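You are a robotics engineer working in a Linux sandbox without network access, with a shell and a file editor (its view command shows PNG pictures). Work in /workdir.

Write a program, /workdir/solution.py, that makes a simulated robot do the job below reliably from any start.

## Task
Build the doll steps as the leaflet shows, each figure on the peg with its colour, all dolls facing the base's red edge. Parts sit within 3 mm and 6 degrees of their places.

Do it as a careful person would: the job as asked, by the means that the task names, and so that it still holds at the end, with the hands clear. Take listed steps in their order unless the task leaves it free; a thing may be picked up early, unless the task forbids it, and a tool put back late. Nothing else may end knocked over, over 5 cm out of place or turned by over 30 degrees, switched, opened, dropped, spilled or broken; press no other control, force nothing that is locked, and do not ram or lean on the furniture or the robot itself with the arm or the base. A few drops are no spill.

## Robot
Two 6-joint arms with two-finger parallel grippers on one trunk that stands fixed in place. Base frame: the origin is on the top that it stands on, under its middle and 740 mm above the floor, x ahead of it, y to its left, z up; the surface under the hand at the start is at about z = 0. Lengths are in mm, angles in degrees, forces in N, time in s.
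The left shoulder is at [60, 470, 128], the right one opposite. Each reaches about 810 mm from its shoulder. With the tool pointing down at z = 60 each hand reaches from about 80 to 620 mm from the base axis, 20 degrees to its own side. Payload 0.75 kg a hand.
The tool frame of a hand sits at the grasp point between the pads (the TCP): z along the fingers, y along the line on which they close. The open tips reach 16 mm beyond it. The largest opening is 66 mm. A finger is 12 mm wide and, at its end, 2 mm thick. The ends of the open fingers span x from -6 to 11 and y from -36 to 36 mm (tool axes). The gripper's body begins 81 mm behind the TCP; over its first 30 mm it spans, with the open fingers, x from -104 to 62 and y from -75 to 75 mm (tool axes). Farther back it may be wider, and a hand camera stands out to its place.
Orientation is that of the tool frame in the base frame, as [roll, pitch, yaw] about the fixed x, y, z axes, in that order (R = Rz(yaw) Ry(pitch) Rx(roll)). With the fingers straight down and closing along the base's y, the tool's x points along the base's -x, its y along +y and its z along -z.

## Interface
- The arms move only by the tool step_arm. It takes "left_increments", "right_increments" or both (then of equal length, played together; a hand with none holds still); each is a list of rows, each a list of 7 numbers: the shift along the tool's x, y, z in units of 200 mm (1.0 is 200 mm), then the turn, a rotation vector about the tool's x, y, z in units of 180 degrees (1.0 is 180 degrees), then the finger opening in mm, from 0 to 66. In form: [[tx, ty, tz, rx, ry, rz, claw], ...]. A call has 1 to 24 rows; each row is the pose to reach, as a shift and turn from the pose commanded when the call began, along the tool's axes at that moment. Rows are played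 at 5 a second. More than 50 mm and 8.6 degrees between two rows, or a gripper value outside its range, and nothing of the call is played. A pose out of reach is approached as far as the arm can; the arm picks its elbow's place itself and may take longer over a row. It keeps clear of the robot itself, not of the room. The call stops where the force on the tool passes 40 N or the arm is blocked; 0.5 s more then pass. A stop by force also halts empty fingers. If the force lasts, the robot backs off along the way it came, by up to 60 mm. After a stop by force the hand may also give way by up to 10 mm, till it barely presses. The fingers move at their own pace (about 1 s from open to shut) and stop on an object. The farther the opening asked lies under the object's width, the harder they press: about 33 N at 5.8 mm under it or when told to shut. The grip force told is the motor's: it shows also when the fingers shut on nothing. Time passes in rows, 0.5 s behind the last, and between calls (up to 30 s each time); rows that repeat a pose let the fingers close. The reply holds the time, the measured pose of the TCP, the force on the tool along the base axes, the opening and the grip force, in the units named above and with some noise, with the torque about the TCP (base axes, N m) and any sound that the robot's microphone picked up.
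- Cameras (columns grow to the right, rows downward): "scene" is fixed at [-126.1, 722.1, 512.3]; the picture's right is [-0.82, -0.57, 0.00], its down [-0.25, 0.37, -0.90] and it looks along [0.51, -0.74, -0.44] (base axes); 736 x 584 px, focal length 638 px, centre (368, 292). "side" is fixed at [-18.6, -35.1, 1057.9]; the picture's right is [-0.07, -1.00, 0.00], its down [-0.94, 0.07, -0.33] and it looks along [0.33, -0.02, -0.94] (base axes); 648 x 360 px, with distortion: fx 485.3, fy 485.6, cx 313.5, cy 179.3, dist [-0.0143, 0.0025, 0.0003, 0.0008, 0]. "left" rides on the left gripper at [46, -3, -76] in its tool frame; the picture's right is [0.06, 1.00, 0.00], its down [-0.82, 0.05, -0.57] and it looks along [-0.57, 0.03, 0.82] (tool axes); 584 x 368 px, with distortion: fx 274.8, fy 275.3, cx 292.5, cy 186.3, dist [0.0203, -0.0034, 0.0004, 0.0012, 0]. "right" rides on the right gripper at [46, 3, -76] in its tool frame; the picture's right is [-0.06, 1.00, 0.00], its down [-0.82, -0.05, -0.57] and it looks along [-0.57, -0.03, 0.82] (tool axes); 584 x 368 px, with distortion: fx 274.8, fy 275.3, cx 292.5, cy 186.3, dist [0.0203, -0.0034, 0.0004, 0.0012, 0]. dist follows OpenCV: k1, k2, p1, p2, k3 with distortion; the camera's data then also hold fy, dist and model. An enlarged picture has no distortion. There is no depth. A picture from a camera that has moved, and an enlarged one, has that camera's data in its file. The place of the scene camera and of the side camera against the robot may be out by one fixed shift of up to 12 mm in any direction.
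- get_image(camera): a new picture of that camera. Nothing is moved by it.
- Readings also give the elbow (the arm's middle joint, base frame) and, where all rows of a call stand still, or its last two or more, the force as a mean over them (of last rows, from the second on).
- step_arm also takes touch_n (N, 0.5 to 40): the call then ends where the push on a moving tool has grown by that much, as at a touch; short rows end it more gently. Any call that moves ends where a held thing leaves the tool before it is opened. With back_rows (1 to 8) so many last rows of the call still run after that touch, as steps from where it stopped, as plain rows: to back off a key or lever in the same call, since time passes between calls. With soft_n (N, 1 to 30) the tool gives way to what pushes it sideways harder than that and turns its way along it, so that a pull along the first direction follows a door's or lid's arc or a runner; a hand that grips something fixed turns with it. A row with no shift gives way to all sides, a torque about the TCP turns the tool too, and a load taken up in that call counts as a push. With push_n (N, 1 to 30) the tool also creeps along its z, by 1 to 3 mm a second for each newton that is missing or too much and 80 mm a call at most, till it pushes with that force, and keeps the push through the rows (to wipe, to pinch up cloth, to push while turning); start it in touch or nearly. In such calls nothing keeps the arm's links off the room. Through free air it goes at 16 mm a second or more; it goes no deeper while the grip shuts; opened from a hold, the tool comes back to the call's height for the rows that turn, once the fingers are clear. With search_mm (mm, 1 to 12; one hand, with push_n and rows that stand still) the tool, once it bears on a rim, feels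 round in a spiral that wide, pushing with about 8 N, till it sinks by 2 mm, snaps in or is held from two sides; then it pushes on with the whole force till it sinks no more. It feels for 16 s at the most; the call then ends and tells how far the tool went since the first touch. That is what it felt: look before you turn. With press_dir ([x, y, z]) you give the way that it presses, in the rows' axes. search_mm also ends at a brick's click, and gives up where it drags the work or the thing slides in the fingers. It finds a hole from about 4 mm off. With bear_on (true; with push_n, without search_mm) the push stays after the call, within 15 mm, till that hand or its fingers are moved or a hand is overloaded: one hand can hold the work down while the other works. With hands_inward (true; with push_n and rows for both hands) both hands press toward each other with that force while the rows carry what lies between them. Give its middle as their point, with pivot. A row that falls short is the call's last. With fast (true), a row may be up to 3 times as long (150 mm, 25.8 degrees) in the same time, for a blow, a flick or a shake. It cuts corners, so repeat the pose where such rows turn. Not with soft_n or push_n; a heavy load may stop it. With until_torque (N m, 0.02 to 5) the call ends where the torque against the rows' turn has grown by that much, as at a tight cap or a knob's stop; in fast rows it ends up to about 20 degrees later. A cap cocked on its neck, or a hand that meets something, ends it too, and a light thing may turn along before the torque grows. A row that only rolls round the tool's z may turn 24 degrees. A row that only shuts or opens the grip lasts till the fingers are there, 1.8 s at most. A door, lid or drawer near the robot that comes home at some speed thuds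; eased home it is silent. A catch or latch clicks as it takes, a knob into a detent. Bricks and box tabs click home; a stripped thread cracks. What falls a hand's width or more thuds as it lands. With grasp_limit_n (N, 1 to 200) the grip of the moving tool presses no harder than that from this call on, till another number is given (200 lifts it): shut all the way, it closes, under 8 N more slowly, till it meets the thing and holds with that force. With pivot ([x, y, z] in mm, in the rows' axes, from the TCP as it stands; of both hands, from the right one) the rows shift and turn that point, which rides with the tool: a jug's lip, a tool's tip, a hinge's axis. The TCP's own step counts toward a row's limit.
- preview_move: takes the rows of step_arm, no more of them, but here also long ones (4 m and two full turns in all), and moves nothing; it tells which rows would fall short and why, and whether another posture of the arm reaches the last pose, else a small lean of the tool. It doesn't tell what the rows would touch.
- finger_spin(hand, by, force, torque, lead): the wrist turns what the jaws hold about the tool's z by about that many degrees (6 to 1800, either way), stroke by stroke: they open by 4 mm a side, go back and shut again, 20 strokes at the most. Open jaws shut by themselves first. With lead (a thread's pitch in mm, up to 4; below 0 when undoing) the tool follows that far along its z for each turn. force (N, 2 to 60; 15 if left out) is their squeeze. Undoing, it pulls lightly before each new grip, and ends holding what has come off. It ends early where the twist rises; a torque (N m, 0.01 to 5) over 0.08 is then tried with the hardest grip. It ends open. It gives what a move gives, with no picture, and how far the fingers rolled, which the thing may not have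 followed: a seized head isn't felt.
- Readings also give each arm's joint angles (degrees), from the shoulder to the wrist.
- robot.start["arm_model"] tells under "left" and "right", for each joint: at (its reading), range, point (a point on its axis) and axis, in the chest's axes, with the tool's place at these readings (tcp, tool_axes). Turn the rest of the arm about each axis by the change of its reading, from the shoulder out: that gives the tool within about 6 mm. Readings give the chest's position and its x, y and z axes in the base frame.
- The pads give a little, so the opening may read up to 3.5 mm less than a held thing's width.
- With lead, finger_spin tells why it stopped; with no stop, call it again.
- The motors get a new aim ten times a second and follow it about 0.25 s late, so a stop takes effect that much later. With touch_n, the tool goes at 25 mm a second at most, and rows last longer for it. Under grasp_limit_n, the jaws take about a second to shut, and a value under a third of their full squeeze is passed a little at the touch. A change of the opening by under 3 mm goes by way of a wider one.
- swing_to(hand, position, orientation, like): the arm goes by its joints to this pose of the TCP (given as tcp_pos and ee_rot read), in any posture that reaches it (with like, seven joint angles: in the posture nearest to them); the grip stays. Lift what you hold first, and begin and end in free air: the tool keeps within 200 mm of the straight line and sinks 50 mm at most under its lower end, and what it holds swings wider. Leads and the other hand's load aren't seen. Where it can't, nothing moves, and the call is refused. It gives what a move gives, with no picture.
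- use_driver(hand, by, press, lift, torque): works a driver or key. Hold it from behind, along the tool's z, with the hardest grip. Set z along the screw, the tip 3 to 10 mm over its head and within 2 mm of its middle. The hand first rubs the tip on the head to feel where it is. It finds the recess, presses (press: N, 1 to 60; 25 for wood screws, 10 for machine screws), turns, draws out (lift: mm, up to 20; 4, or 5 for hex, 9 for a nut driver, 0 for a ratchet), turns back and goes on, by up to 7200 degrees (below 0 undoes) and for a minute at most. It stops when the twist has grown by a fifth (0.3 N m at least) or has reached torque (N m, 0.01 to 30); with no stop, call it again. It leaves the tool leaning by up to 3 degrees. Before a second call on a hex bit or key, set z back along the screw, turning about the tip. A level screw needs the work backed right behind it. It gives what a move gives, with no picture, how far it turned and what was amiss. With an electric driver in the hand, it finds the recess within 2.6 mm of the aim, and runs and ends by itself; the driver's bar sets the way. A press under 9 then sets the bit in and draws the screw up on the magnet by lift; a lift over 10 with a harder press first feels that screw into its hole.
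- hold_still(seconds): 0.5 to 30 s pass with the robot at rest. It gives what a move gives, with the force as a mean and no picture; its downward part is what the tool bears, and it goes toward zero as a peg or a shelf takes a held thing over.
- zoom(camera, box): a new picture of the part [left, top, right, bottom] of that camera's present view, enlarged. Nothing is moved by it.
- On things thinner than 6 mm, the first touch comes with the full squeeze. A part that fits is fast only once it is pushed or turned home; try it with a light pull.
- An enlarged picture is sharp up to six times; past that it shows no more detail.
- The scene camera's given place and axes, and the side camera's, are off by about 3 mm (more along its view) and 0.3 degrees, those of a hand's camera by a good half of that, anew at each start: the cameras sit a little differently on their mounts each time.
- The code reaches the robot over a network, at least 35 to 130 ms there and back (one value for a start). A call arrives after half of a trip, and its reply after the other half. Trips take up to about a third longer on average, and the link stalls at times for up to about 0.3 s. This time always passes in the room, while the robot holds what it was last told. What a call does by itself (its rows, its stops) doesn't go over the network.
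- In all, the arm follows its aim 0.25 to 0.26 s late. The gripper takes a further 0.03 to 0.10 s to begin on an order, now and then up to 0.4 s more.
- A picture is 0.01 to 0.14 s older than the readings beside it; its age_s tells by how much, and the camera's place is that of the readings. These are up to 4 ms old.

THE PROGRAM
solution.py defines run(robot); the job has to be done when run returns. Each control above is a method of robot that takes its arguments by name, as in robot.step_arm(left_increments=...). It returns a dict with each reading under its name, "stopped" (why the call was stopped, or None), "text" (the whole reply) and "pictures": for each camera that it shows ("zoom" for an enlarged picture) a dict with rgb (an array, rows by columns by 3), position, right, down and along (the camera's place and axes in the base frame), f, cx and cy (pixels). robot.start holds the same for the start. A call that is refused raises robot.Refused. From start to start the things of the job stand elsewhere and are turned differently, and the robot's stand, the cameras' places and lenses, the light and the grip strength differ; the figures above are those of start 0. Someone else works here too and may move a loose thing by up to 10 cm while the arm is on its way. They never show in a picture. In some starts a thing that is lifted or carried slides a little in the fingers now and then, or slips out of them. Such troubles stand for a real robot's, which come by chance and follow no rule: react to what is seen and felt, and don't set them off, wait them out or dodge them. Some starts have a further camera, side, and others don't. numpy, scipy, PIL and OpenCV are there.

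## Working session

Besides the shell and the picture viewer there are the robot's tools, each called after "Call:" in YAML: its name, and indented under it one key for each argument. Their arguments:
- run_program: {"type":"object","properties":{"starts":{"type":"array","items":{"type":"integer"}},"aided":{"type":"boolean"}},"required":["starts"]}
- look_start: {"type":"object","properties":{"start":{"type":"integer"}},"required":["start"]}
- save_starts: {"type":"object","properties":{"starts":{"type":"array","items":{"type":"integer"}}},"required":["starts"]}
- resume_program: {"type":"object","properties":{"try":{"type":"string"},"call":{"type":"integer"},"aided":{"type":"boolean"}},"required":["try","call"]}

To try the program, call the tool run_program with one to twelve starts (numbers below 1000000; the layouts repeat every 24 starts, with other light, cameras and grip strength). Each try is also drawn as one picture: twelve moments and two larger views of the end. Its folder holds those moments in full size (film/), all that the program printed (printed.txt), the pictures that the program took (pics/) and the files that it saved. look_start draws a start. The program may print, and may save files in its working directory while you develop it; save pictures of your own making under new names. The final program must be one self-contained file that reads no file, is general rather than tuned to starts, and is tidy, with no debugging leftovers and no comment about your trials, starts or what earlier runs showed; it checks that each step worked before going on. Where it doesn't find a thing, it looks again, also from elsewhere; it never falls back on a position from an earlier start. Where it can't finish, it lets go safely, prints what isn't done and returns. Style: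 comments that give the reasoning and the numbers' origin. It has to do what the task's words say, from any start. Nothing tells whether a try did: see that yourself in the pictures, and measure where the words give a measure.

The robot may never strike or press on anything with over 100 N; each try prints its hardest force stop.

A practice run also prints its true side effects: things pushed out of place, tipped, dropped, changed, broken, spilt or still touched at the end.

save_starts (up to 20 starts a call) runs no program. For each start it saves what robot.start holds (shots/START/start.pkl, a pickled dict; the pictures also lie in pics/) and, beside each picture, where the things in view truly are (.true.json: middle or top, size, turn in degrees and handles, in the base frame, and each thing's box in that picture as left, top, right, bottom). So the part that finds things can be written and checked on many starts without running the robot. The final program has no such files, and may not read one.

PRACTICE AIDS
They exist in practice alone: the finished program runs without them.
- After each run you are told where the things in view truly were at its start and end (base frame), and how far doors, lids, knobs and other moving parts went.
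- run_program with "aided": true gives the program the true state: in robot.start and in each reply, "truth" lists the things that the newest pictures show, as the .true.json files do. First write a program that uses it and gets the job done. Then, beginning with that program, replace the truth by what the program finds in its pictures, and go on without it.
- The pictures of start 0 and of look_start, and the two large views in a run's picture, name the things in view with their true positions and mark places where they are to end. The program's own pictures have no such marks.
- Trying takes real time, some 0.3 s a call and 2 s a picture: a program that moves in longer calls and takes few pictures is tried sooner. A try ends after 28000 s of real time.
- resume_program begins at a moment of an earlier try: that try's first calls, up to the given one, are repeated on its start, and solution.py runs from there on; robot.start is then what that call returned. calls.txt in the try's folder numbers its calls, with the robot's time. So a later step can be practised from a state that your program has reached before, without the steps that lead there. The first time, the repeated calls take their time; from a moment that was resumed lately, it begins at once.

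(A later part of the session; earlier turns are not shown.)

```bash
cd /workdir; ls; wc -l src/*; ls tools; ls -d runs/* 2>/dev/null | tail -30; ls | head -50
```

```text
pics
runs
shots
solution.py
src
src_old
start0
tools
view
      0 src/__pycache__
      1 src/_doc.txt
    100 src/a_math.py
    197 src/b_shape.py
    222 src/c_arm.py
    230 src/d_sight.py
    117 src/e_parts.py
    141 src/f_eyes.py
    208 src/f_find.py
    256 src/g_bench.py
    223 src/i_hands.py
    232 src/j_search.py
    229 src/k_plan.py
    282 src/l_job.py
   2438 total
__pycache__
ba.py
bp.py
build.py
cal.py
cal2.py
cf.py
col2.py
col3.py
colours.py
cover.py
d1.py
d2.py
dev.py
dry.py
dry2.py
dry3.py
dry4.py
e1.py
e2.py
e3.py
e4.py
ex.py
ex1.py
ex2.py
fa0.py
fa1.py
fa2.py
fa3.py
fakerobot.py
fb.py
fb0.py
fb1.py
fb2.py
fb3.py
fb4.py
fb5.py
feas.py
ff.py
ff2.py
g1.py
g2.py
g3.py
g4.py
kin.py
lag.py
lag2.py
lag3.py
lag4.py
lb0.py
lb1.py
lb2.py
leaf.py
leaf2.py
lf1.py
lf2.py
lie.py
lp.py
ly1.py
ly2.py
ly3.py
ly4.py
mont.py
mt0.py
mt1.py
ortho.py
p2.sh
p24.sh
pmodel.py
replay.py
rt.py
show.py
sub.py
sv.py
sv2.py
sv3.py
t1.py
t2.py
t3.py
t4.py
tf.py
tr.py
truths.py
truths2.py
ts.py
ts2.py
ts3.py
ts4.py
ts5.py
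ts6.py
ts7.py
util.py
wb1.py
wb2.py
wb3.py
wr1.py
xp.py
runs/013_start2
runs/013_start4
runs/014_start14
runs/014_start22
runs/014_start38
runs/014_start46
runs/015_start0
runs/015_start14
runs/015_start18
runs/015_start5
runs/016_start5
runs/017_start0
runs/018_start1
runs/018_start10
runs/018_start12
runs/018_start13
runs/018_start17
runs/018_start21
runs/018_start3
runs/018_start8
runs/019_start48
runs/019_start49
runs/019_start52
runs/019_start53
runs/019_start54
runs/019_start57
runs/019_start58
runs/019_start64
runs/019_start66
runs/019_start71
pics
runs
shots
solution.py
src
src_old
start0
tools
viewwc: src/__pycache__: Is a directory
```

```bash
cd /workdir; cat src/_doc.txt; cat src/a_math.py src/b_shape.py src/c_arm.py
```

```text
"""Builds the doll steps with two arms and their hand cameras."""
from collections import namedtuple
from contextlib import suppress
from copy import copy
from functools import cache, cached_property
from itertools import product

import cv2
import numpy as np
from scipy.linalg import block_diag
from scipy.ndimage import (distance_transform_edt, gaussian_filter, gaussian_filter1d, map_coordinates,
                           minimum_filter)
from scipy.optimize import least_squares
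from scipy.spatial.distance import cdist
from scipy.spatial.transform import Rotation

cv2.setNumThreads(1)
import sys; TRACE = lambda *a: sys.modules["dev"].trace(*a) if "dev" in sys.modules else None

# --------------------------------------------------------------------------------------
# Poses: 4 x 4 matrices, lengths in mm, angles in radians (DEG converts).
# --------------------------------------------------------------------------------------
DEG = np.pi / 180


def rot_x(a):
    c, s = np.cos(a), np.sin(a)
    return np.array([[1.0, 0, 0], [0, c, -s], [0, s, c]])


def rot_y(a):
    c, s = np.cos(a), np.sin(a)
    return np.array([[c, 0, s], [0, 1.0, 0], [-s, 0, c]])


def rot_z(a):
    c, s = np.cos(a), np.sin(a)
    return np.array([[c, -s, 0], [s, c, 0], [0, 0, 1.0]])


def pose(R=None, p=(0, 0, 0)):
    T = np.eye(4)
    if R is not None:
        T[:3, :3] = R
    T[:3, 3] = p
    return T


def shift(x=0.0, y=0.0, z=0.0):
    return pose(None, (x, y, z))


def flat(x, y, z, yaw):
    """The pose of something that stands level."""
    return pose(rot_z(yaw), (x, y, z))


def inv(T):
    return pose(T[:3, :3].T, -T[:3, :3].T @ T[:3, 3])


def apply(T, points):
    return np.asarray(points, float) @ T[:3, :3].T + T[:3, 3]


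def small(x):
    """Six numbers (shift, rotation vector) as a pose."""
    return pose(cv2.Rodrigues(np.array(x[3:6], float))[0], x[:3])


def six(T):
    """The inverse of small()."""
    return np.r_[T[:3, 3], Rotation.from_matrix(T[:3, :3]).as_rotvec()]


def between(A, B, share):
    """The pose at that share of the straight way from A to B."""
    return A @ small(six(inv(A) @ B) * share)


def gap(A, B):
    """How far two poses lie apart, as (mm, degrees)."""
    x = six(inv(A) @ B)
    return np.linalg.norm(x[:3]), np.linalg.norm(x[3:]) / DEG


def yaw_of(T):
    return np.arctan2(T[1, 0] - T[0, 1], T[0, 0] + T[1, 1])


def wrap(a):
    return (a + np.pi) % (2 * np.pi) - np.pi


def unit(v):
    return v / (np.linalg.norm(v, axis=-1, keepdims=True) + 1e-12)


def spread(mm, degrees):
    """Six standard deviations, for shifts along and turns about x, y and z."""
    return np.r_[np.broadcast_to(mm, 3), np.broadcast_to(degrees, 3) * DEG].astype(float)
from a_math import *

# --------------------------------------------------------------------------------------
# Shapes: unions of boxes and upright cone sections. One model serves to predict the edges
# that a camera sees, to tell what hides what, and to keep the hands clear.
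# --------------------------------------------------------------------------------------
(NOTHING, WOOD, PALE, FELT, RED, GREEN, YELLOW, ORANGE, WHITE, PINK, BLUE, PURPLE, BLACK, GREY,
 SKIN, BROWN, PEG, HEAD, HOLE, LEAF) = range(20)


class Shape:
    def __init__(self):
        self.boxes, self.cones = [], []

    def box(self, paint, xs, ys, zs, frame=np.eye(4)):
        ends = np.array([xs, ys, zs], float)
        self.boxes.append((paint, frame @ shift(*ends.mean(1)), abs(ends[:, 1] - ends[:, 0]) / 2))
        return self

    def lathe(self, x, y, profile):
        """A turned solid. Each (z, radius, paint) begins a section that ends at the next."""
        for (z0, r0, paint), (z1, r1, _) in zip(profile, profile[1:]):
            if z1 > z0:
                self.cones.append((paint, x, y, z0, z1, r0, r1))
        return self

    def disc(self, paint, x, y, z0, z1, radius):
        return self.lathe(x, y, [(z0, radius, paint), (z1, radius, paint)])

    def done(self, vague=(0, 0)):
        """Tabulates the solids, and points 1 mm apart along all their edges.

        Between the vague heights, the real edges are not like the model's.
        """
        self.vague = vague
        self.paint = np.array([b[0] for b in self.boxes] + [c[0] for c in self.cones], int)
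        self.R = np.array([b[1][:3, :3] for b in self.boxes]).reshape(-1, 3, 3)
        self.middle = np.array([b[1][:3, 3] for b in self.boxes]).reshape(-1, 3)
        self.half = np.array([b[2] for b in self.boxes]).reshape(-1, 3)
        self.cone = np.array([c[1:] for c in self.cones], float).reshape(-1, 6).T
        points, along = [], []
        for _, T, half in self.boxes:
            for axis in range(3):
                n = int(2 * half[axis] + 0.63)
                for a, b in ((1, 1), (1, -1), (-1, 1), (-1, -1)):
                    p = np.tile(np.roll([0, a, b], axis) * half, (n, 1))
                    p[:, axis] = ((np.arange(n) + 0.5) / n * 2 - 1) * half[axis]
                    points.append(apply(T, p))
                    along.append(np.tile(T[:3, axis], (n, 1)))
        rims = {(x, y, z, r) for _, x, y, z0, z1, r0, r1 in self.cones for z, r in ((z0, r0), (z1, r1))}
        for x, y, z, r in sorted(rims):
            a = np.linspace(0, 2 * np.pi, int(6.3 * r + 0.63), endpoint=False)
            points.append(np.c_[x + r * np.cos(a), y + r * np.sin(a), np.full(len(a), z)])
            along.append(np.c_[-np.sin(a), np.cos(a), 0 * a])
        self.points, self.along = np.vstack(points), np.vstack(along)
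        self.lo, self.hi = self.points.min(0), self.points.max(0)
        self.centre, self.radius = (self.lo + self.hi) / 2, np.linalg.norm(self.hi - self.lo) / 2
        return self

    @cached_property
    def skin(self):
        """Random points on the surface, with their paints and normals, as seen from all round."""
        rng, found = np.random.default_rng(0), []
        for eye in self.centre + 2000 * unit(rng.normal(size=(40, 3))):
            rays = unit(rng.uniform(self.lo, self.hi, (150, 3)) - eye)
            t, paint, normal = self.cast(eye, rays)
            found.append(np.c_[eye + t[:, None] * rays, paint, normal][np.isfinite(t)])
        found = rng.permutation(np.vstack(found))
        return found[:, :3], found[:, 3].astype(int), found[:, 4:]

    @cached_property
    def balls(self):
        """The surface as small balls (x, y, z, radius), close enough that no doll fits between."""
        points = np.vstack([self.points, self.skin[0]])
        points = points[np.unique(np.floor(points / (11 if self.radius < 50 else 17)), axis=0, return_index=True)[1]]
        return np.c_[points, np.zeros(len(points))]

    def edges(self, eye):
        """Edge points and their directions, with the cones' outlines as seen from the eye."""
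        x, y, z0, z1, r0, r1 = self.cone
        points, along = [self.points], [self.along]
        slope = (r1 - r0) / (z1 - z0)
        cosine = (r0 + slope * (eye[2] - z0)) / (np.hypot(eye[0] - x, eye[1] - y) + 1e-9)
        length = np.hypot(z1 - z0, r1 - r0)
        for i in np.flatnonzero((abs(cosine) < 1) & (length > 0.9)):
            n = int(length[i] + 0.63)
            t = (np.arange(n)[:, None] + 0.5) / n
            for sign in (1, -1):
                a = np.arctan2(eye[1] - y[i], eye[0] - x[i]) + sign * np.arccos(cosine[i])
                p = np.array([x[i] + r0[i] * np.cos(a), y[i] + r0[i] * np.sin(a), z0[i]])
                q = np.array([x[i] + r1[i] * np.cos(a), y[i] + r1[i] * np.sin(a), z1[i]])
                points.append(p + t * (q - p))
                along.append(np.tile((q - p) / length[i], (n, 1)))
        return np.vstack(points), np.vstack(along)

    def cast(self, eye, rays):
        """Where rays from the eye first hit: distance (inf if not), paint, surface normal."""
        hits, rows = [], np.arange(len(rays))
        with np.errstate(divide="ignore", invalid="ignore"):
            if self.boxes:
                o = np.einsum("mji,mj->im", self.R, eye - self.middle)
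                d = [rays @ self.R[:, :, k].T + 1e-12 for k in range(3)]
                enter = [(-np.sign(d[k]) * self.half[:, k] - o[k]) / d[k] for k in range(3)]
                leave = [enter[k] + 2 * self.half[:, k] / abs(d[k]) for k in range(3)]
                t = np.maximum(np.maximum(enter[0], enter[1]), enter[2])
                hits.append(np.where((t > 0) & (t <= np.minimum(np.minimum(leave[0], leave[1]), leave[2])),
                                     t, np.inf))
            if self.cones:
                x, y, z0, z1, r0, r1 = self.cone
                slope = (r1 - r0) / (z1 - z0)
                ox, oy, radius = eye[0] - x, eye[1] - y, r0 + slope * (eye[2] - z0)
                dx, dy, dz = rays[:, :1], rays[:, 1:2], rays[:, 2:] + 1e-12
                a = dx * dx + dy * dy - (slope * dz) ** 2
                b = ox * dx + oy * dy - radius * slope * dz
                wall = (-b - np.sqrt(b * b - a * (ox * ox + oy * oy - radius * radius))) / a
                z = eye[2] + wall * dz
                wall = np.where((z >= z0) & (z <= z1) & (wall > 0), wall, np.inf)
                lid = (np.where(dz < 0, z1, z0) - eye[2]) / dz
                inside = (ox + lid * dx) ** 2 + (oy + lid * dy) ** 2 <= np.where(dz < 0, r1, r0) ** 2
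                lid = np.where(inside & (lid > 0), lid, np.inf)
                hits.append(np.minimum(wall, lid))
        hits = np.hstack(hits)
        first = hits.argmin(1)
        t = hits[rows, first]
        normal = np.zeros((len(rays), 3))
        i = np.flatnonzero(np.isfinite(t) & (first < len(self.boxes)))
        if len(i):
            normal[i] = self.R[first[i], :, np.argmax([e[i, first[i]] for e in enter], 0)]
        i = np.flatnonzero(np.isfinite(t) & (first >= len(self.boxes)))
        if len(i):
            c = first[i] - len(self.boxes)
            out = unit(eye[:2] + t[i, None] * rays[i, :2] - np.c_[x[c], y[c]])
            normal[i] = np.where((lid[i, c] < wall[i, c])[:, None], [0, 0, 1.0], unit(np.c_[out, -slope[c]]))
        normal *= -np.sign(np.sum(normal * rays, 1, keepdims=True))
        return t, np.where(np.isfinite(t), self.paint[first], NOTHING), normal

    def distance(self, points):
        """The distance of each point from the shape, below zero inside it."""
        parts = []
        if self.boxes:
            offset = np.einsum("mji,mj->im", self.R, self.middle)
            d = [abs(points @ self.R[:, :, k].T - offset[k]) - self.half[:, k] for k in range(3)]
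            parts.append(np.sqrt(sum(np.maximum(e, 0) ** 2 for e in d))
                         + np.minimum(np.maximum(np.maximum(d[0], d[1]), d[2]), 0))
        if self.cones:
            x, y, z0, z1, r0, r1 = self.cone
            z = points[:, 2:]
            radius = r0 + (r1 - r0) * np.clip((z - z0) / (z1 - z0), 0, 1)
            dr = np.hypot(points[:, :1] - x, points[:, 1:2] - y) - radius
            dz = np.maximum(z0 - z, z - z1)
            parts.append(np.hypot(np.maximum(dr, 0), np.maximum(dz, 0)) + np.minimum(np.maximum(dr, dz), 0))
        return np.hstack(parts).min(1)


class Body:
    """A shape that rides on its parent; local is its pose in the parent's frame."""

    def __init__(self, name, shape, local, parent=None):
        self.name, self.shape, self.local, self.parent = name, shape, local, parent

    @property
    def T(self):
        return self.local if self.parent is None else self.parent.T @ self.local

    def put(self, T, parent):
        self.local, self.parent = inv(parent.T) @ T, parent

    def rides_on(self, other):
        return self is other or (self.parent is not None and self.parent.rides_on(other))

    def doubt(self, frame, mm, degrees):
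        """The square root of a pose covariance, from spreads along and about the frame's axes."""
        T = inv(self.T) @ frame
        R = T[:3, :3]
        return np.block([[R, np.cross(T[:3, 3], R.T).T], [np.zeros((3, 3)), R]]) * spread(mm, degrees)

    def level_doubt(self, mm, degrees, sink=0.0, lean=0.0):
        """doubt() for a thing that may have slid and turned on what it rests on."""
        return self.doubt(shift(*apply(self.T, self.shape.centre)), (mm, mm, sink), (lean, lean, degrees))


def cast(bodies, eye, rays):
    """Shape.cast over many bodies, with unit rays in the base frame."""
    t, paint, normal = np.full(len(rays), np.inf), np.zeros(len(rays), int), np.zeros((len(rays), 3))
    for body in bodies:
        T = body.T
        R = T[:3, :3]
        o, d = R.T @ (eye - T[:3, 3]), rays @ R + 1e-12
        a, b = (body.shape.lo - 0.5 - o) / d, (body.shape.hi + 0.5 - o) / d
        enter, leave = np.minimum(a, b).max(1), np.maximum(a, b).min(1)
        i = np.flatnonzero((enter < leave) & (leave > 0) & (enter < t))
        if len(i):
            ti, pi, ni = body.shape.cast(o, d[i])
            nearer = ti < t[i]
            i = i[nearer]
            t[i], paint[i], normal[i] = ti[nearer], pi[nearer], ni[nearer] @ R.T
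    return t, paint, normal
from b_shape import *

# --------------------------------------------------------------------------------------
# The arms. Link lengths and joint ranges are those of robot.start["arm_model"]; the
# ranges are drawn in by a few degrees, so that the soft joints never lean on a stop.
# --------------------------------------------------------------------------------------
UPPER, BEND, FORE, HAND = np.hypot(300, 59.55), np.arctan2(59.55, 300), 300.0, 199.7
LOWEST = np.array([-170, -100, 22, -170, 12, -170]) * DEG
HIGHEST = np.array([170, 67, 165, 170, 123, 170]) * DEG
OPEN = 66.0
# What may be wrong between the readings and the camera: six joint zeros, the camera's
# seat, the joints' give under their load (per N m), and the seat of the whole arm.
ARM_SPREAD = np.r_[np.full(6, 3 * DEG), spread(0.4, 0.2), np.array([0, 0.3, 0.5, 1, 1, 1]) * DEG,
                   spread(1.5, 0.2)]
# How far each joint comes to rest from its aim, by friction and sag, and how much more per N m of
# its load: after it has turned toward lower angles, and after it has turned toward higher ones.
LAG = np.array([[[0.11, 0.35, 0.3, 0.16, 0.21, 0.14], [0, 0.205, 0.17, 0.6, 0.3, 0]],
                [[-0.16, -0.15, 0, -0.1, -0.14, -0.19], [0, 0.055, 0, 0.6, 0.3, 0]]]) * DEG
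# A joint that rests farther from its aim than this is blocked; the wrist is the softest.
GIVE = np.array([3, 3, 3, 4.5, 4.5, 6]) * DEG
# The hand as balls (x, y, z, radius) in the tool frame; a finger's y counts from its pad.
FINGER = np.array([(x, r, z, r) for z, r, xs in (
    (14.5, 1.5, (-2, 3, 8)), (8, 2.7, (-3.5, 3, 9.5)), (-1, 4.5, (-4.5, 3, 10.5)), (-13, 6.7, (-6, 12)),
    (-27, 9.5, (-8.5, 14.5)), (-45, 12.5, (-12, 18)), (-65, 12.5, (-9, 15))) for x in xs])
PALM = np.array([(x, y, -91, 17) for x in (-9, 19) for y in (-61, -37, -12, 12, 37, 61)]
                + [(50, 0, -86, 17)] + [(x, 0, -124, 29) for x in (-40, -65, -91)]
                + [(0, 0, z, 42) for z in (-135, -170, -205)], float)
# T is the tool's pose in the part's frame; width is what the shut fingers should read, and they
# come down opened to opening. A round part is first thought of as turned by spin about its axis.
Grasp = namedtuple("Grasp", "cost T width opening spin", defaults=[0.0])


class Trouble(Exception):
    """A step did not go as planned; the caller looks again and tries anew."""


class NoWay(Trouble):
    """A move could not be planned, so it was not made."""


def read_pose(reply, name):
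    turn = Rotation.from_euler("xyz", reply[name + "_ee_rot"], degrees=True)
    return pose(turn.as_matrix(), reply[name + "_tcp_pos"])


def hand_balls(width):
    finger = FINGER + [0, width / 2, 0, 0]
    return np.vstack([finger, finger * [1, -1, 1, 1], PALM])


@cache
def guard_shape():
    """Where the robot's own guard stops a hand, as preview_move tells it: by the trunk and the arms' feet."""
    s = Shape().box(BLACK, (-200, 10), (-300, 300), (0, 1000))
    for y in (-470, 470):
        s.lathe(60, y, [(0, 116, BLACK), (80, 116, BLACK), (111, 56, BLACK)])
    return s.done()


class Arm:
    """One arm. q holds the joints as read and aim the joints as last commanded.

    hand is the tool frame as a Body: where the readings put it once the arm's errors are
    allowed for, corrected by rest, what the latest picture showed beyond that.
    """

    def __init__(self, robot, name):
        self.robot, self.name = robot, name
        self.shoulder = np.array([60, 470.0 if name == "left" else -470.0, 128])
        self.errors, self.rest = np.zeros(len(ARM_SPREAD)), np.eye(4)
        self.way, self.urge = np.zeros(6, int), np.zeros(6)
        self.hand, self.grip = Body(name, None, np.eye(4)), OPEN
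        self.held, self.held_width = None, 0.0
        self.take(robot.start)
        self.aim = self.q

    @property
    def grasp(self):
        """How the hand really holds its part, as last measured."""
        return Grasp(0, inv(self.held.local), self.held_width, self.held_width + 12)

    def take(self, reply):
        self.reading = read_pose(reply, self.name)
        self.q = self.joints(self.reading)
        self.width = reply[self.name + "_grip_width"]
        self.force = np.array(reply[self.name + "_contact_force"])
        self.hand.local = self.tool(self.q)
        return reply

    def links(self, q):
        """The frames of the upper arm at the shoulder, the forearm at the elbow, and the tool."""
        waist = rot_z(q[0])
        upper = pose(waist @ rot_y(q[1] + BEND), self.shoulder)
        fore = pose(waist @ rot_y(q[1] + q[2]), self.shoulder + UPPER * upper[:3, 2])
        R = fore[:3, :3] @ rot_z(q[3]) @ rot_y(q[4]) @ rot_z(q[5])
        return upper, fore, pose(R, fore[:3, 3] + FORE * fore[:3, 2] + HAND * R[:, 2])

    def joints(self, T):
        """The joints that read as this pose, elbow up; out of reach, the arm is stretched."""
        w = T[:3, 3] - HAND * T[:3, 2] - self.shoulder
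        bend = np.arccos(np.clip((w @ w - UPPER ** 2 - FORE ** 2) / (2 * UPPER * FORE), -1, 1))
        lean = np.arctan2(np.hypot(w[0], w[1]), w[2]) - np.arctan2(FORE * np.sin(bend), UPPER + FORE * np.cos(bend))
        waist = np.arctan2(w[1], w[0])
        M = (rot_z(waist) @ rot_y(lean + bend)).T @ T[:3, :3]
        return np.array([waist, lean - BEND, bend + BEND, np.arctan2(M[1, 2], M[0, 2]),
                         np.arccos(np.clip(M[2, 2], -1, 1)), np.arctan2(M[2, 1], -M[2, 0])])

    def load(self, q):
        """The weight's torque on each joint in N m, for links of 0.8, 0.7 and 0.9 kg."""
        upper, fore, tool = self.links(q)
        elbow, wrist = fore[:3, 3], tool[:3, 3] - HAND * tool[:3, 2]
        hand = 0.9 * (tool[:3, :3] @ [-8, 0, 75.0])
        at_elbow = hand + 1.25 * (wrist - elbow)
        at_shoulder = at_elbow + 2.0 * (elbow - self.shoulder)
        pitch = fore[:3, :3] @ rot_z(q[3])[:, 1]
        pairs = ((upper[:, 1], at_shoulder), (fore[:, 1], at_elbow), (fore[:, 2], hand), (pitch, hand),
                 (tool[:, 2], hand))
        return 9.81e-3 * np.array([0] + [axis[1] * m[0] - axis[0] * m[1] for axis, m in pairs])

    def lag(self, q, way=0):
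        """Reading less aim, for joints that last turned down (-1), up (1) or are left alone (0)."""
        down, up = LAG[:, 0] + LAG[:, 1] * self.load(q)
        return (down + up) / 2 + way * (up - down) / 2

    def seat(self, errors):
        return shift(*self.shoulder) @ small(errors[18:24]) @ shift(*-self.shoulder)

    def true(self, q, errors):
        """Where the fingers are at these readings, if the arm has these errors."""
        return self.seat(errors) @ self.links(q + errors[:6] + errors[12:18] * self.load(q))[2]

    def tool(self, q):
        return self.true(q, self.errors) @ self.rest

    def solve(self, T, spare=0.0):
        """The readings that put the fingers at T; None unless each joint has spare degrees left."""
        e = self.errors
        real = self.joints(inv(self.seat(e)) @ T @ inv(self.rest))
        q = real - e[:6]
        if np.any(q < LOWEST - 0.1) or np.any(q > HIGHEST + 0.1) or real[2] < BEND + 5 * DEG:
            return None
        for _ in range(2):
            q = real - e[:6] - e[12:18] * self.load(q)
        return q if np.all((q > LOWEST + spare * DEG) & (q < HIGHEST - spare * DEG)) else None

    def balls(self, q, width):
        """Balls (x, y, z, radius) round the hand, the forearm and the upper arm."""
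        upper, fore, _ = self.links(q + self.errors[:6])
        hand = hand_balls(width)
        along = np.array([[0, 0, z] for z in (50, 100, 150, 200, 250, 300)])
        links = np.vstack([apply(fore, along - [0, 0, 50]), apply(upper, along[2:])])
        return np.vstack([np.c_[apply(self.tool(q), hand[:, :3]), hand[:, 3]], np.c_[links, np.full(10, 37)]])

    def leeway(self, q, width):
        """The hand's room from the guard, which goes by the readings."""
        hand = hand_balls(width)
        return np.min(guard_shape().distance(apply(self.links(q)[2], hand[:, :3])) - hand[:, 3])

    def rows(self, aims):
        """Joint aims as rows of poses, each relative to the present command, if the robot can play them.

        Its guard would cut a move short without a word, and all later rows would then be off.
        """
        origin = inv(self.links(self.aim)[2])
        rows = [[*(six(origin @ self.links(q)[2]) / np.repeat([200, np.pi], 3)).tolist(), self.grip] for q in aims]
        rows = {self.name + "_increments": rows}
        text = self.robot.preview_move(**rows)["text"] if np.any(np.not_equal(aims, self.aim)) else ""
        if "fall short" in text:
            TRACE("veto", self.name, self.aim / DEG, aims[-1] / DEG, text)
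            raise NoWay(f"the {self.name} arm is not allowed there")
        return rows

    def play(self, aims, grip=None):
        """Takes the command through these joint aims, in calls of 24 rows at the most."""
        self.grip = self.grip if grip is None else float(np.clip(grip, 0, OPEN))
        steps = []
        for a, b in zip([self.aim, *aims], aims):
            # A row may move 50 mm and turn 8.6 degrees.
            mm, degrees = gap(self.links(a)[2], self.links(b)[2])
            steps += list(np.linspace(a, b, int(max(mm / 46, degrees / 8)) + 2)[1:])
        for first in range(0, len(steps), 24):
            part = steps[first:first + 24]
            try:
                reply = self.take(self.robot.step_arm(**self.rows(part)))
            except self.robot.Refused as refusal:
                raise Trouble(f"a move of the {self.name} arm was refused: {refusal}") from None
            self.aim = part[-1]
            TRACE("play", self, part, reply)
            if reply["stopped"] or np.any(abs(self.q - self.aim - self.lag(self.q)) > GIVE):
                self.sync()
                raise Trouble(f"the {self.name} arm {reply['stopped'] or 'fell short of its aim'}")

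    def sync(self):
        """After a stop the robot's command is unknown; a swing to where the arm is sets it anew."""
        self.aim = self.q - self.lag(self.q)
        T = self.links(self.aim)[2]
        try:
            self.take(self.robot.swing_to(
                hand=self.name, position=T[:3, 3].tolist(),
                orientation=Rotation.from_matrix(T[:3, :3]).as_euler("xyz", degrees=True).tolist()))
        except self.robot.Refused as refusal:
            print(f"The {self.name} arm goes on from its readings: {refusal}")

    def follow(self, path, grip=None):
        """Takes the joints through these readings, aiming past each by its lag."""
        aims, self.way, self.urge = [], np.zeros(6, int), np.zeros(6)
        for last, q in zip([self.q, *path], path):
            self.way = np.where(abs(q - last) > 0.01 * DEG, np.sign(q - last), self.way).astype(int)
            aims.append(q - self.lag(q, self.way))
        self.play(aims, grip)

    def nudge(self, goal, slack):
        """One small correction toward these readings.

        A joint within its slack is aimed at the middle of its friction, so that it sticks.
        One that has not followed the last aim is urged harder.
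        """
        off = goal - self.q
        way = (np.sign(off) * (abs(off) > slack)).astype(int)
        self.urge = np.clip(self.urge + 0.6 * off, -DEG, DEG) * (way == self.way) * abs(way)
        self.way = way
        self.play([np.where(way, goal, self.q) - self.lag(goal, way) + self.urge])
```

```bash
cd /workdir; cat src/e_parts.py src/g_bench.py
```

```text
from d_sight import *

# --------------------------------------------------------------------------------------
# The kit, as measured in enlarged pictures. Each part's frame has its origin in the middle
# of its underside, x to the right as one faces the steps, y to the back and z up.
# --------------------------------------------------------------------------------------
TRAY_TOP, BASE_TOP, GROOVE_FLOOR, SIDE_X = 18.0, 20.0, 12.0, 112.0
STEP_TOPS, STEP_YS, TREAD_TOP, PEG_Y, ARCH_Y = (35.0, 71.0, 107.0), (-54.0, 0.0, 54.0), 8.0, -6.0, 16.5
# A doll's head is a ball, with hair beyond HAIRLINE from the nose, and spots (azimuth, height, radius).
HEAD_Z, HEAD_RADIUS, HAIRLINE = 50.0, 9.6, 68.5 * DEG
SPOTS = ((-23.3, 50.9, 1.15), (23.3, 50.9, 1.15), (0, 53.9, 0.8), (0, 46.1, 1.1))
TREADS = {"green tread": (GREEN, {YELLOW: -84, BLUE: -28, PINK: 28, WHITE: 84}),
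          "yellow tread": (YELLOW, {PURPLE: -66, GREEN: 0, ORANGE: 66}),
          "red tread": (RED, {RED: -66, GREY: 0, BLACK: 66})}

FIGURES = {"blue": BLUE, "purple": PURPLE, "pink": PINK, "orange": ORANGE, "yellow": YELLOW, "grey": GREY,
           "green": GREEN, "white": WHITE, "red": RED, "black": BLACK}
# Where the tray's racks hold the parts, in the tray's frame.
RACKS = {"first side": (185, 92, 18), "second side": (240, 92, 18), "green tread": (-295, 66, 27),
         "yellow tread": (-295, -102, 27), "red tread": (-295, -18, 27), "arch": (-295, 145.3, 29)}


def tray_shape():
    s = Shape().box(WOOD, (-429, 429), (-142, 178.5), (0, TRAY_TOP - 0.5))
    s.box(FELT, (-423.7, 423.7), (-136.7, 173.2), (TRAY_TOP - 1, TRAY_TOP))
    for k in (-1, 1):
        for x in (185, 240):
            s.box(WOOD, (x + 5 * k, x + 13 * k), (42, 142), (TRAY_TOP, TRAY_TOP + 9))
        for y in (66, -18, -102):
            s.box(WOOD, (-295 + 66 * k, -295 + 74 * k), (y - 21, y + 19), (TRAY_TOP, TRAY_TOP + 9))
        s.box(WOOD, (-295 + 100 * k, -295 + 124 * k), (133.3, 157.3), (TRAY_TOP, TRAY_TOP + 11))
    return s.done()


def base_shape():
    s = Shape().box(RED, (-128, 128), (-93, -82.7), (0, BASE_TOP))
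    s.box(WOOD, (-128, 128), (-82.7, -81.6), (0, BASE_TOP)).box(WOOD, (-128, 128), (81.6, 93), (0, BASE_TOP))
    s.box(WOOD, (-107, 107), (-81.6, 81.6), (0, BASE_TOP))
    for k in (-1, 1):
        s.box(WOOD, (107 * k, 117 * k), (-81.6, 81.6), (0, GROOVE_FLOOR))
        s.box(WOOD, (117 * k, 128 * k), (-81.6, 81.6), (0, BASE_TOP))
    return s.done()


def side_shape():
    s = Shape()
    for y, top in zip(STEP_YS, STEP_TOPS):
        s.box(PALE, (-4.5, 4.5), (y - 27, y + 27), (0, top))
        s.lathe(0, y + PEG_Y, [(top, 3, PALE), (top + 9, 3, PALE), (top + 12, 1.7, PALE)])
    return s.done()


def tread_shape(paint, discs):
    top = TREAD_TOP
    s = Shape().box(paint, (-124, 124), (-26, 26), (0, top))
    for colour, x in discs.items():
        s.disc(WHITE, x, PEG_Y, top, top + 0.02, 19.5).disc(colour, x, PEG_Y, top + 0.02, top + 0.04, 18)
        s.lathe(x, PEG_Y, [(top, 4, PEG), (top + 5.5, 4, PEG), (top + 8, 2.8, PEG)])
    for x in (-SIDE_X, SIDE_X):
        for y in (PEG_Y, ARCH_Y) if paint == RED else (PEG_Y,):
            s.disc(HOLE, x, y, top, top + 0.02, 3.5)
    return s.done()


def doll_shape(paint):
    hem = {YELLOW: RED, WHITE: RED, ORANGE: GREEN, PINK: GREEN}.get(paint, YELLOW)
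    body = [(0, 14.6, paint), (1.5, 15, hem), (5.5, 15, paint), (10, 14.9, paint), (15, 13.9, paint),
            (20, 12.7, paint), (28, 9, paint), (30, 8.7, paint), (35, 10.3, paint), (40, 9, paint)]
    head = [(HEAD_Z + 9.8 * np.sin(a), 9.8 * np.cos(a), HEAD) for a in np.array([-62, -40, -14, 14, 42, 66, 88]) * DEG]
    if paint in (RED, BLACK):
        head[4:] = [(56.3, 7.4, YELLOW), (59, 7.9, YELLOW), (69, 0.9, YELLOW)]
    # The arms, which the model lacks, hide the outline from the waist to the shoulders.
    return Shape().lathe(0, 0, body + head).done(vague=(25, 41))


def pot_shape():
    # The collar of leaves is lobed, so its outline says nothing, and the belly and the coconut show through.
    return Shape().lathe(0, 0, [
        (0, 12, GREY), (6, 14.6, GREY), (12, 16.7, RED), (16.1, 17, GREY), (19, 16.4, GREY), (26, 12.4, LEAF),
        (29.5, 8, LEAF), (33.5, 11.7, LEAF), (33.5, 9.5, LEAF), (40, 12, LEAF), (46, 13, LEAF),
        (46, 9.4, BROWN), (51, 7.9, BROWN), (60, 1.1, BROWN)]).done(vague=(27, 49))


def arch_line(angle):
    """The middle of the arch's band, which is half an ellipse."""
    return np.array([SIDE_X * np.cos(angle), 0, 29.5 + 64 * np.sin(angle)])


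def arch_shape():
    s = Shape()
    for x in (-SIDE_X, SIDE_X):
        s.box(ORANGE, (x - 10.5, x + 10.5), (-6.5, 6.5), (0, 10))
        s.box(ORANGE, (x - 9, x + 9), (-4, 4), (10, 29.5))
        s.lathe(x, 0, [(-7, 2, PALE), (-5, 3, PALE), (0, 3, PALE)])
    line = [arch_line(a) for a in np.linspace(0, np.pi, 25)]
    for p, q in zip(line, line[1:]):
        half = np.linalg.norm(q - p) / 2 + 0.3
        s.box(ORANGE, (-9, 9), (-4, 4), (-half, half), pose(rot_y(np.arctan2(*(q - p)[::2])), (p + q) / 2))
    return s.done()


def leaflet_shape():
    """An A3 sheet on a board."""
    return Shape().box(WHITE, (-210, 210), (0, 1), (0, 297)).done()


def slab_shape(xs, ys, top):
    return Shape().box(WOOD, xs, ys, (0, top)).done()


def room_shape():
    """The table, the wall behind it, the camera pole and the arms' own feet, in the base frame."""
    s = Shape().box(WOOD, (-100, 900), (-660, 660), (-40, 0)).box(WHITE, (715, 900), (-900, 900), (0, 1000))
    s.disc(BLACK, 0, 0, 0, 1000, 55)
    for y in (-470, 470):
        s.disc(BLACK, 60, y, 0, 16, 105).disc(BLACK, 60, y, 16, 170, 58)
    return s.done()
from f_find import *


def down(p, heading=0.0, tilt=0.0):
    """A tool pose with the fingers tilted from straight down toward the heading (degrees).

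    The camera is then on the near side, beneath the hand, and looks the same way.
    """
    return pose(rot_z(heading * DEG) @ rot_y(np.pi - tilt * DEG), p)


class Bench:
    """What stands where, and the moves that keep clear of it."""

    def __init__(self, robot):
        self.arms = self.left, self.right = Arm(robot, "left"), Arm(robot, "right")
        self.room, self.tray = Body("room", room_shape(), np.eye(4)), Body("tray", tray_shape(), np.eye(4))
        self.eyes = Eyes(robot, self.arms, self.tray)
        # Things can be seen and hit; a fog is only a space in which something unseen may stand.
        self.things, self.fog = [], []
        self.rng = np.random.default_rng(0)

    def other(self, arm):
        return self.arms[arm is self.left]

    def balls(self, arm, q, width):
        balls = arm.balls(q, width)
        if arm.held:
            load = arm.held.shape.balls
            balls = np.vstack([balls, np.c_[apply(arm.tool(q) @ arm.held.local, load[:, :3]), load[:, 3]]])
        return balls

    def room_for(self, balls, ignore=()):
        """Each ball's distance from the nearest thing that stands about, up to 40 mm."""
        points, radius = balls[..., :3].reshape(-1, 3), balls[..., 3].ravel()
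        least = np.full(len(points), 40.0)
        for body in [self.room, *self.things, *self.fog]:
            if body not in ignore:
                p = apply(inv(body.T), points)
                beyond = np.maximum(body.shape.lo - p, p - body.shape.hi).max(1)
                i = np.flatnonzero(beyond - radius < least)
                if len(i):
                    least[i] = np.minimum(least[i], body.shape.distance(p[i]) - radius[i])
        return least.reshape(balls.shape[:-1])

    def apart(self, arm, balls):
        """Each ball's distance from the other arm, less 15 mm for both arms' errors and the robot's guard."""
        other = self.other(arm)
        theirs = other.balls(other.q, other.width)
        nearest = (cdist(balls[..., :3].reshape(-1, 3), theirs[:, :3]) - theirs[:, 3]).min(1)
        return nearest.reshape(balls.shape[:-1]) - balls[..., 3] - 15

    def clearance(self, arm, path, width):
        """For each set of readings, how far the arm and its load keep from everything else."""
        balls = np.array([self.balls(arm, q, width) for q in path])
        room = np.minimum(self.room_for(balls, [arm.held]), self.apart(arm, balls)).min(1)
        return np.minimum(room, [arm.leeway(q, width) for q in path])

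    def reach(self, arm, poses, width, ignore=()):
        """The empty hand's least clearance over these poses; far below zero if one is out of reach.

        Only the fingertips are placed to a millimetre, so all else counts as 3 mm thicker.
        """
        path = []
        for T in poses:
            path.append(arm.solve(T, spare=3))
            if path[-1] is None or np.max(abs(path[-1] - path[0])) > 60 * DEG:
                return -100.0
        balls = np.array([arm.balls(q, width) for q in path])
        room = np.min(self.room_for(balls, ignore) - 3 * (balls[..., 3] > 3))
        return min(room, *(arm.leeway(q, width) for q in path))

    def route(self, arm, goal, width):
        """Readings to pass on the way to the goal: straight, over the top, or by a random detour."""
        ends = np.array([arm.q, goal])
        at_ends = self.clearance(arm, ends, width)
        if at_ends[1] < 0:
            raise NoWay(f"no room for the {arm.name} arm")

        def steps(change):
            """A change of the joints, in steps that move the hand by 12 mm at the most."""
            return np.linalg.norm(change * [1, 1, 0.8, 0.4, 0.4, 0.25], axis=-1) / (1.2 * DEG)

        def clear(stops, margin):
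            path = np.vstack([np.linspace(a, b, int(steps(b - a)) + 2)[1:] for a, b in zip(stops, stops[1:])])
            # Near an end that is itself tight, less room will do.
            need = np.minimum(margin, np.min(at_ends - 2 + margin / 12 * steps(path[:, None] - ends), 1))
            return all(np.all(self.clearance(arm, path[k::6], width) >= need[k::6])
                       for k in (3, 0, 5, 1, 4, 2) if k < len(path))

        def above(q, height):
            for back in (0, 0.5, 1):
                T = arm.tool(q)
                inward = unit(arm.shoulder - T[:3, 3]) * [1, 1, 0] * back * height
                raised = arm.solve(shift(*inward) @ shift(0, 0, height) @ T)
                if raised is not None and np.max(abs(raised - q)) < 70 * DEG:
                    return raised
            return q

        def detour(margin):
            """Grows a tree of free moves from each end, mostly upward, till the two can be joined."""
            trees = [[ends[0]]], [[goal]]
            for k in range(160):
                aim = ends[0] + self.rng.uniform() * (goal - ends[0])
                aim = np.clip(aim + self.rng.normal([0, -20, 5, 0, 0, 0], [20, 20, 25, 30, 25, 50]) * DEG, LOWEST, HIGHEST)
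                way = min(trees[k % 2], key=lambda w: steps(w[-1] - aim))
                way = [*way, way[-1] + (aim - way[-1]) * min(1, self.rng.uniform(5, 25) / steps(aim - way[-1]))]
                if clear(way[-2:], margin):
                    trees[k % 2].append(way)
                    back = min(trees[1 - k % 2], key=lambda w: steps(w[-1] - way[-1]))
                    if clear([way[-1], back[-1]], margin):
                        return (way + back[::-1])[::-1 if k % 2 else 1]
            return None

        for margin in (22, 11):
            for heights in ((0, 0), (40, 40), (100, 30), (30, 100), (110, 110), (190, 60), (60, 190), (190, 190)):
                stops = [ends[0], *(above(q, h) for q, h in zip(ends, heights) if h), goal]
                if clear(stops, margin):
                    return stops[1:]
            stops = detour(margin)
            if stops:
                for k in range(len(stops) - 2, 0, -1):
                    if clear([stops[k - 1], stops[k + 1]], margin):
                        del stops[k]
                TRACE("detour", arm.name, margin, len(stops))
                return stops[1:]
        raise NoWay(f"no clear way for the {arm.name} arm")

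    def park(self, arm, pushy=True):
        self.travel(arm, down((270, arm.shoulder[1] * 0.92, 270)), OPEN, pushy)

    def make_room(self, arm, T):
        """Sends the other arm away if it is near where this one is going to work."""
        q = arm.solve(T)
        if q is not None and not self.other(arm).held and self.apart(arm, self.balls(arm, q, OPEN)).min() < 15:
            self.park(self.other(arm))

    def travel(self, arm, T, grip=None, pushy=True):
        """A free move to the tool pose T; if pushy, the other arm makes way when it has to."""
        arm.rest = np.eye(4)
        goal = arm.solve(T)
        if goal is None:
            raise NoWay(f"out of the {arm.name} arm's reach")
        width, other = arm.width if grip is None else max(arm.width, grip), self.other(arm)
        try:
            stops = self.route(arm, goal, width)
        except NoWay:
            if not pushy or other.held:
                raise
            self.park(other, False)
            stops = self.route(arm, goal, width)
        path = []
        for a, b in zip([arm.q, *stops], stops):
            fine = np.linspace(a, b, 13)
            poses = [arm.links(q)[2] for q in fine]
            rows = np.cumsum([0] + [max(np.divide(gap(A, B), (38, 7))) + 1e-9 for A, B in zip(poses, poses[1:])])
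            # Short rows at both ends of a leg ease the hand off and in, and keep corners tight.
            n = int(rows[-1] + 2)
            share = np.cumsum(np.minimum(np.minimum(np.arange(n), np.arange(n)[::-1]) + 0.4, 1))
            path += [a + (b - a) * s for s in np.interp(share / share[-1] * rows[-1], rows, np.linspace(0, 1, 13))]
        arm.follow([*path, goal], grip)

    def course(self, arm, goals, step):
        """The readings along straight moves through these tool poses, step mm apart."""
        poses = []
        for A, B in zip([arm.hand.T, *goals], goals):
            n = int(max(np.divide(gap(A, B), (step, step / 4)))) + 1
            poses += [between(A, B, (k + 1) / n) for k in range(n)]
        path = [arm.solve(T) for T in poses]
        if any(q is None for q in path) or np.max(abs(np.diff([arm.q, *path], axis=0))) > 25 * DEG:
            raise NoWay(f"out of the {arm.name} arm's reach")
        return path

    def line(self, arm, *goals, step=12.0, within=None):
        """Straight moves through these tool poses, step mm a row; in free air, to within so many mm."""
        path = self.course(arm, goals, step)
        arm.follow([*path, path[-1]])
        TRACE("line", arm.name, (arm.hand.T - goals[-1])[:3, 3], (arm.q - path[-1]) / DEG, arm.force)
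        if within:
            self.settle(arm, goals[-1], np.zeros((1, 3)), within, within)

    def stiff(self, arm, goal, marks):
        """Readings that put the marks (tool frame) where the goal has them, with the wrist left still.

        The wrist sticks and slips by half a degree, 2 mm at the fingers, so fine moves are left to
        the three large joints. With two marks, the last joint sets the heading.
        """
        q = arm.solve(goal)
        if q is None:
            raise NoWay(f"out of the {arm.name} arm's reach")
        joints, middle = [0, 1, 2, 5][:2 + len(marks)], marks.mean(0)
        q = np.where(abs(q - arm.q) < 0.6 * DEG, arm.q, q)

        def miss(q):
            T = arm.tool(q)
            return np.r_[apply(T, middle) - apply(goal, middle), yaw_of(T @ inv(goal))][:len(joints)]

        for _ in range(2):
            now = miss(q)
            J = np.array([miss(q + 1e-5 * np.eye(6)[j]) - now for j in joints]).T / 1e-5
            q[joints] -= np.linalg.solve(J, now)
        return q

    def settle(self, arm, goal, marks, across, up, hover=0.0):
        """Brings the marks to within across mm sideways and up mm in height of their places.

        With hover, the shoulder stays so many mm short, and turning it alone ends the way.
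        """
        for attempt in range(10):
            q = self.stiff(arm, goal, marks)
            lever = np.linalg.norm((goal[:3, 3] - arm.shoulder)[:2])
            off = apply(arm.tool(np.r_[arm.q[0], q[1], arm.q[2:]]), marks) - apply(goal, marks)
            q[1] -= hover / lever
            high = (apply(arm.hand.T, marks) - apply(goal, marks))[:, 2].mean() - hover
            TRACE("settle", attempt, off[:, :2].ravel(), round(high, 1))
            # A stubborn joint is not worth more than a few tries, so the demand eases.
            ease = max(1, attempt / 4)
            if np.linalg.norm(off[:, :2], axis=1).max() < across * ease and abs(high) < up * ease:
                break
            arm.nudge(q, np.r_[0.5 * across / lever, 0.6 * up / lever, min(across, up) / 500, 0.01, 0.01, across / 200])

    def face(self, arm, points, distances, tilts, prefer=None, ignore=()):
        """Moves the open hand to a near place from which its camera sees the most of these points.

        The fingers fill much of the picture, so the points are aimed at the band above the tips.
        prefer gives an extra cost for a heading (radians). Returns the heading chosen.
        """
        view = self.eyes.view(arm, {"rgb": np.zeros((372, 584, 3)), "f": 280.0, "cx": 293, "cy": 188}, OPEN, False)
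        other = self.other(arm)
        theirs = other.balls(other.q, other.width)
        middle, options = points.mean(0), []
        for heading, tilt, distance in product(range(-180, 180, 15), tilts, distances):
            T = down(middle, heading, tilt) @ shift(*(distance * np.array([0.2, 0, -0.98]) - view.mount[:3, 3]))
            q = arm.solve(T, spare=4)
            room = -1 if q is None else self.clearance(arm, [q], OPEN)[0]
            if room < 18:
                continue
            camera = T @ view.mount
            eye = camera[:3, 3]
            rays, far = unit(points - eye), np.linalg.norm(points - eye, axis=1)
            seen = view.usable(view.project(apply(inv(camera), points)))
            seen &= cast([b for b in self.things if b not in ignore], eye, rays)[0] > far - 8
            along = np.clip((theirs[:, :3] - eye) @ rays.T, 0, far)
            passing = np.linalg.norm(eye + along[..., None] * rays - theirs[:, None, :3], axis=2)
            seen &= np.all(passing > theirs[:, 3:] + 4, axis=0)
            cost = 8 * (1 - seen.mean()) + distance / 100 + 0.4 * np.max(abs(q - arm.q)) + max(30 - room, 0) / 20
            if seen.any():
                options.append((cost + (prefer(heading * DEG) if prefer else 0), T, heading, tilt, distance, seen.mean()))
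        for _, T, heading, *why in sorted(options, key=lambda o: o[0])[:5]:
            TRACE("face", arm.name, heading, why)
            try:
                self.travel(arm, T, OPEN, False)
                return heading * DEG
            except NoWay:
                pass
        raise NoWay(f"no place for the {arm.name} arm to look from")
```

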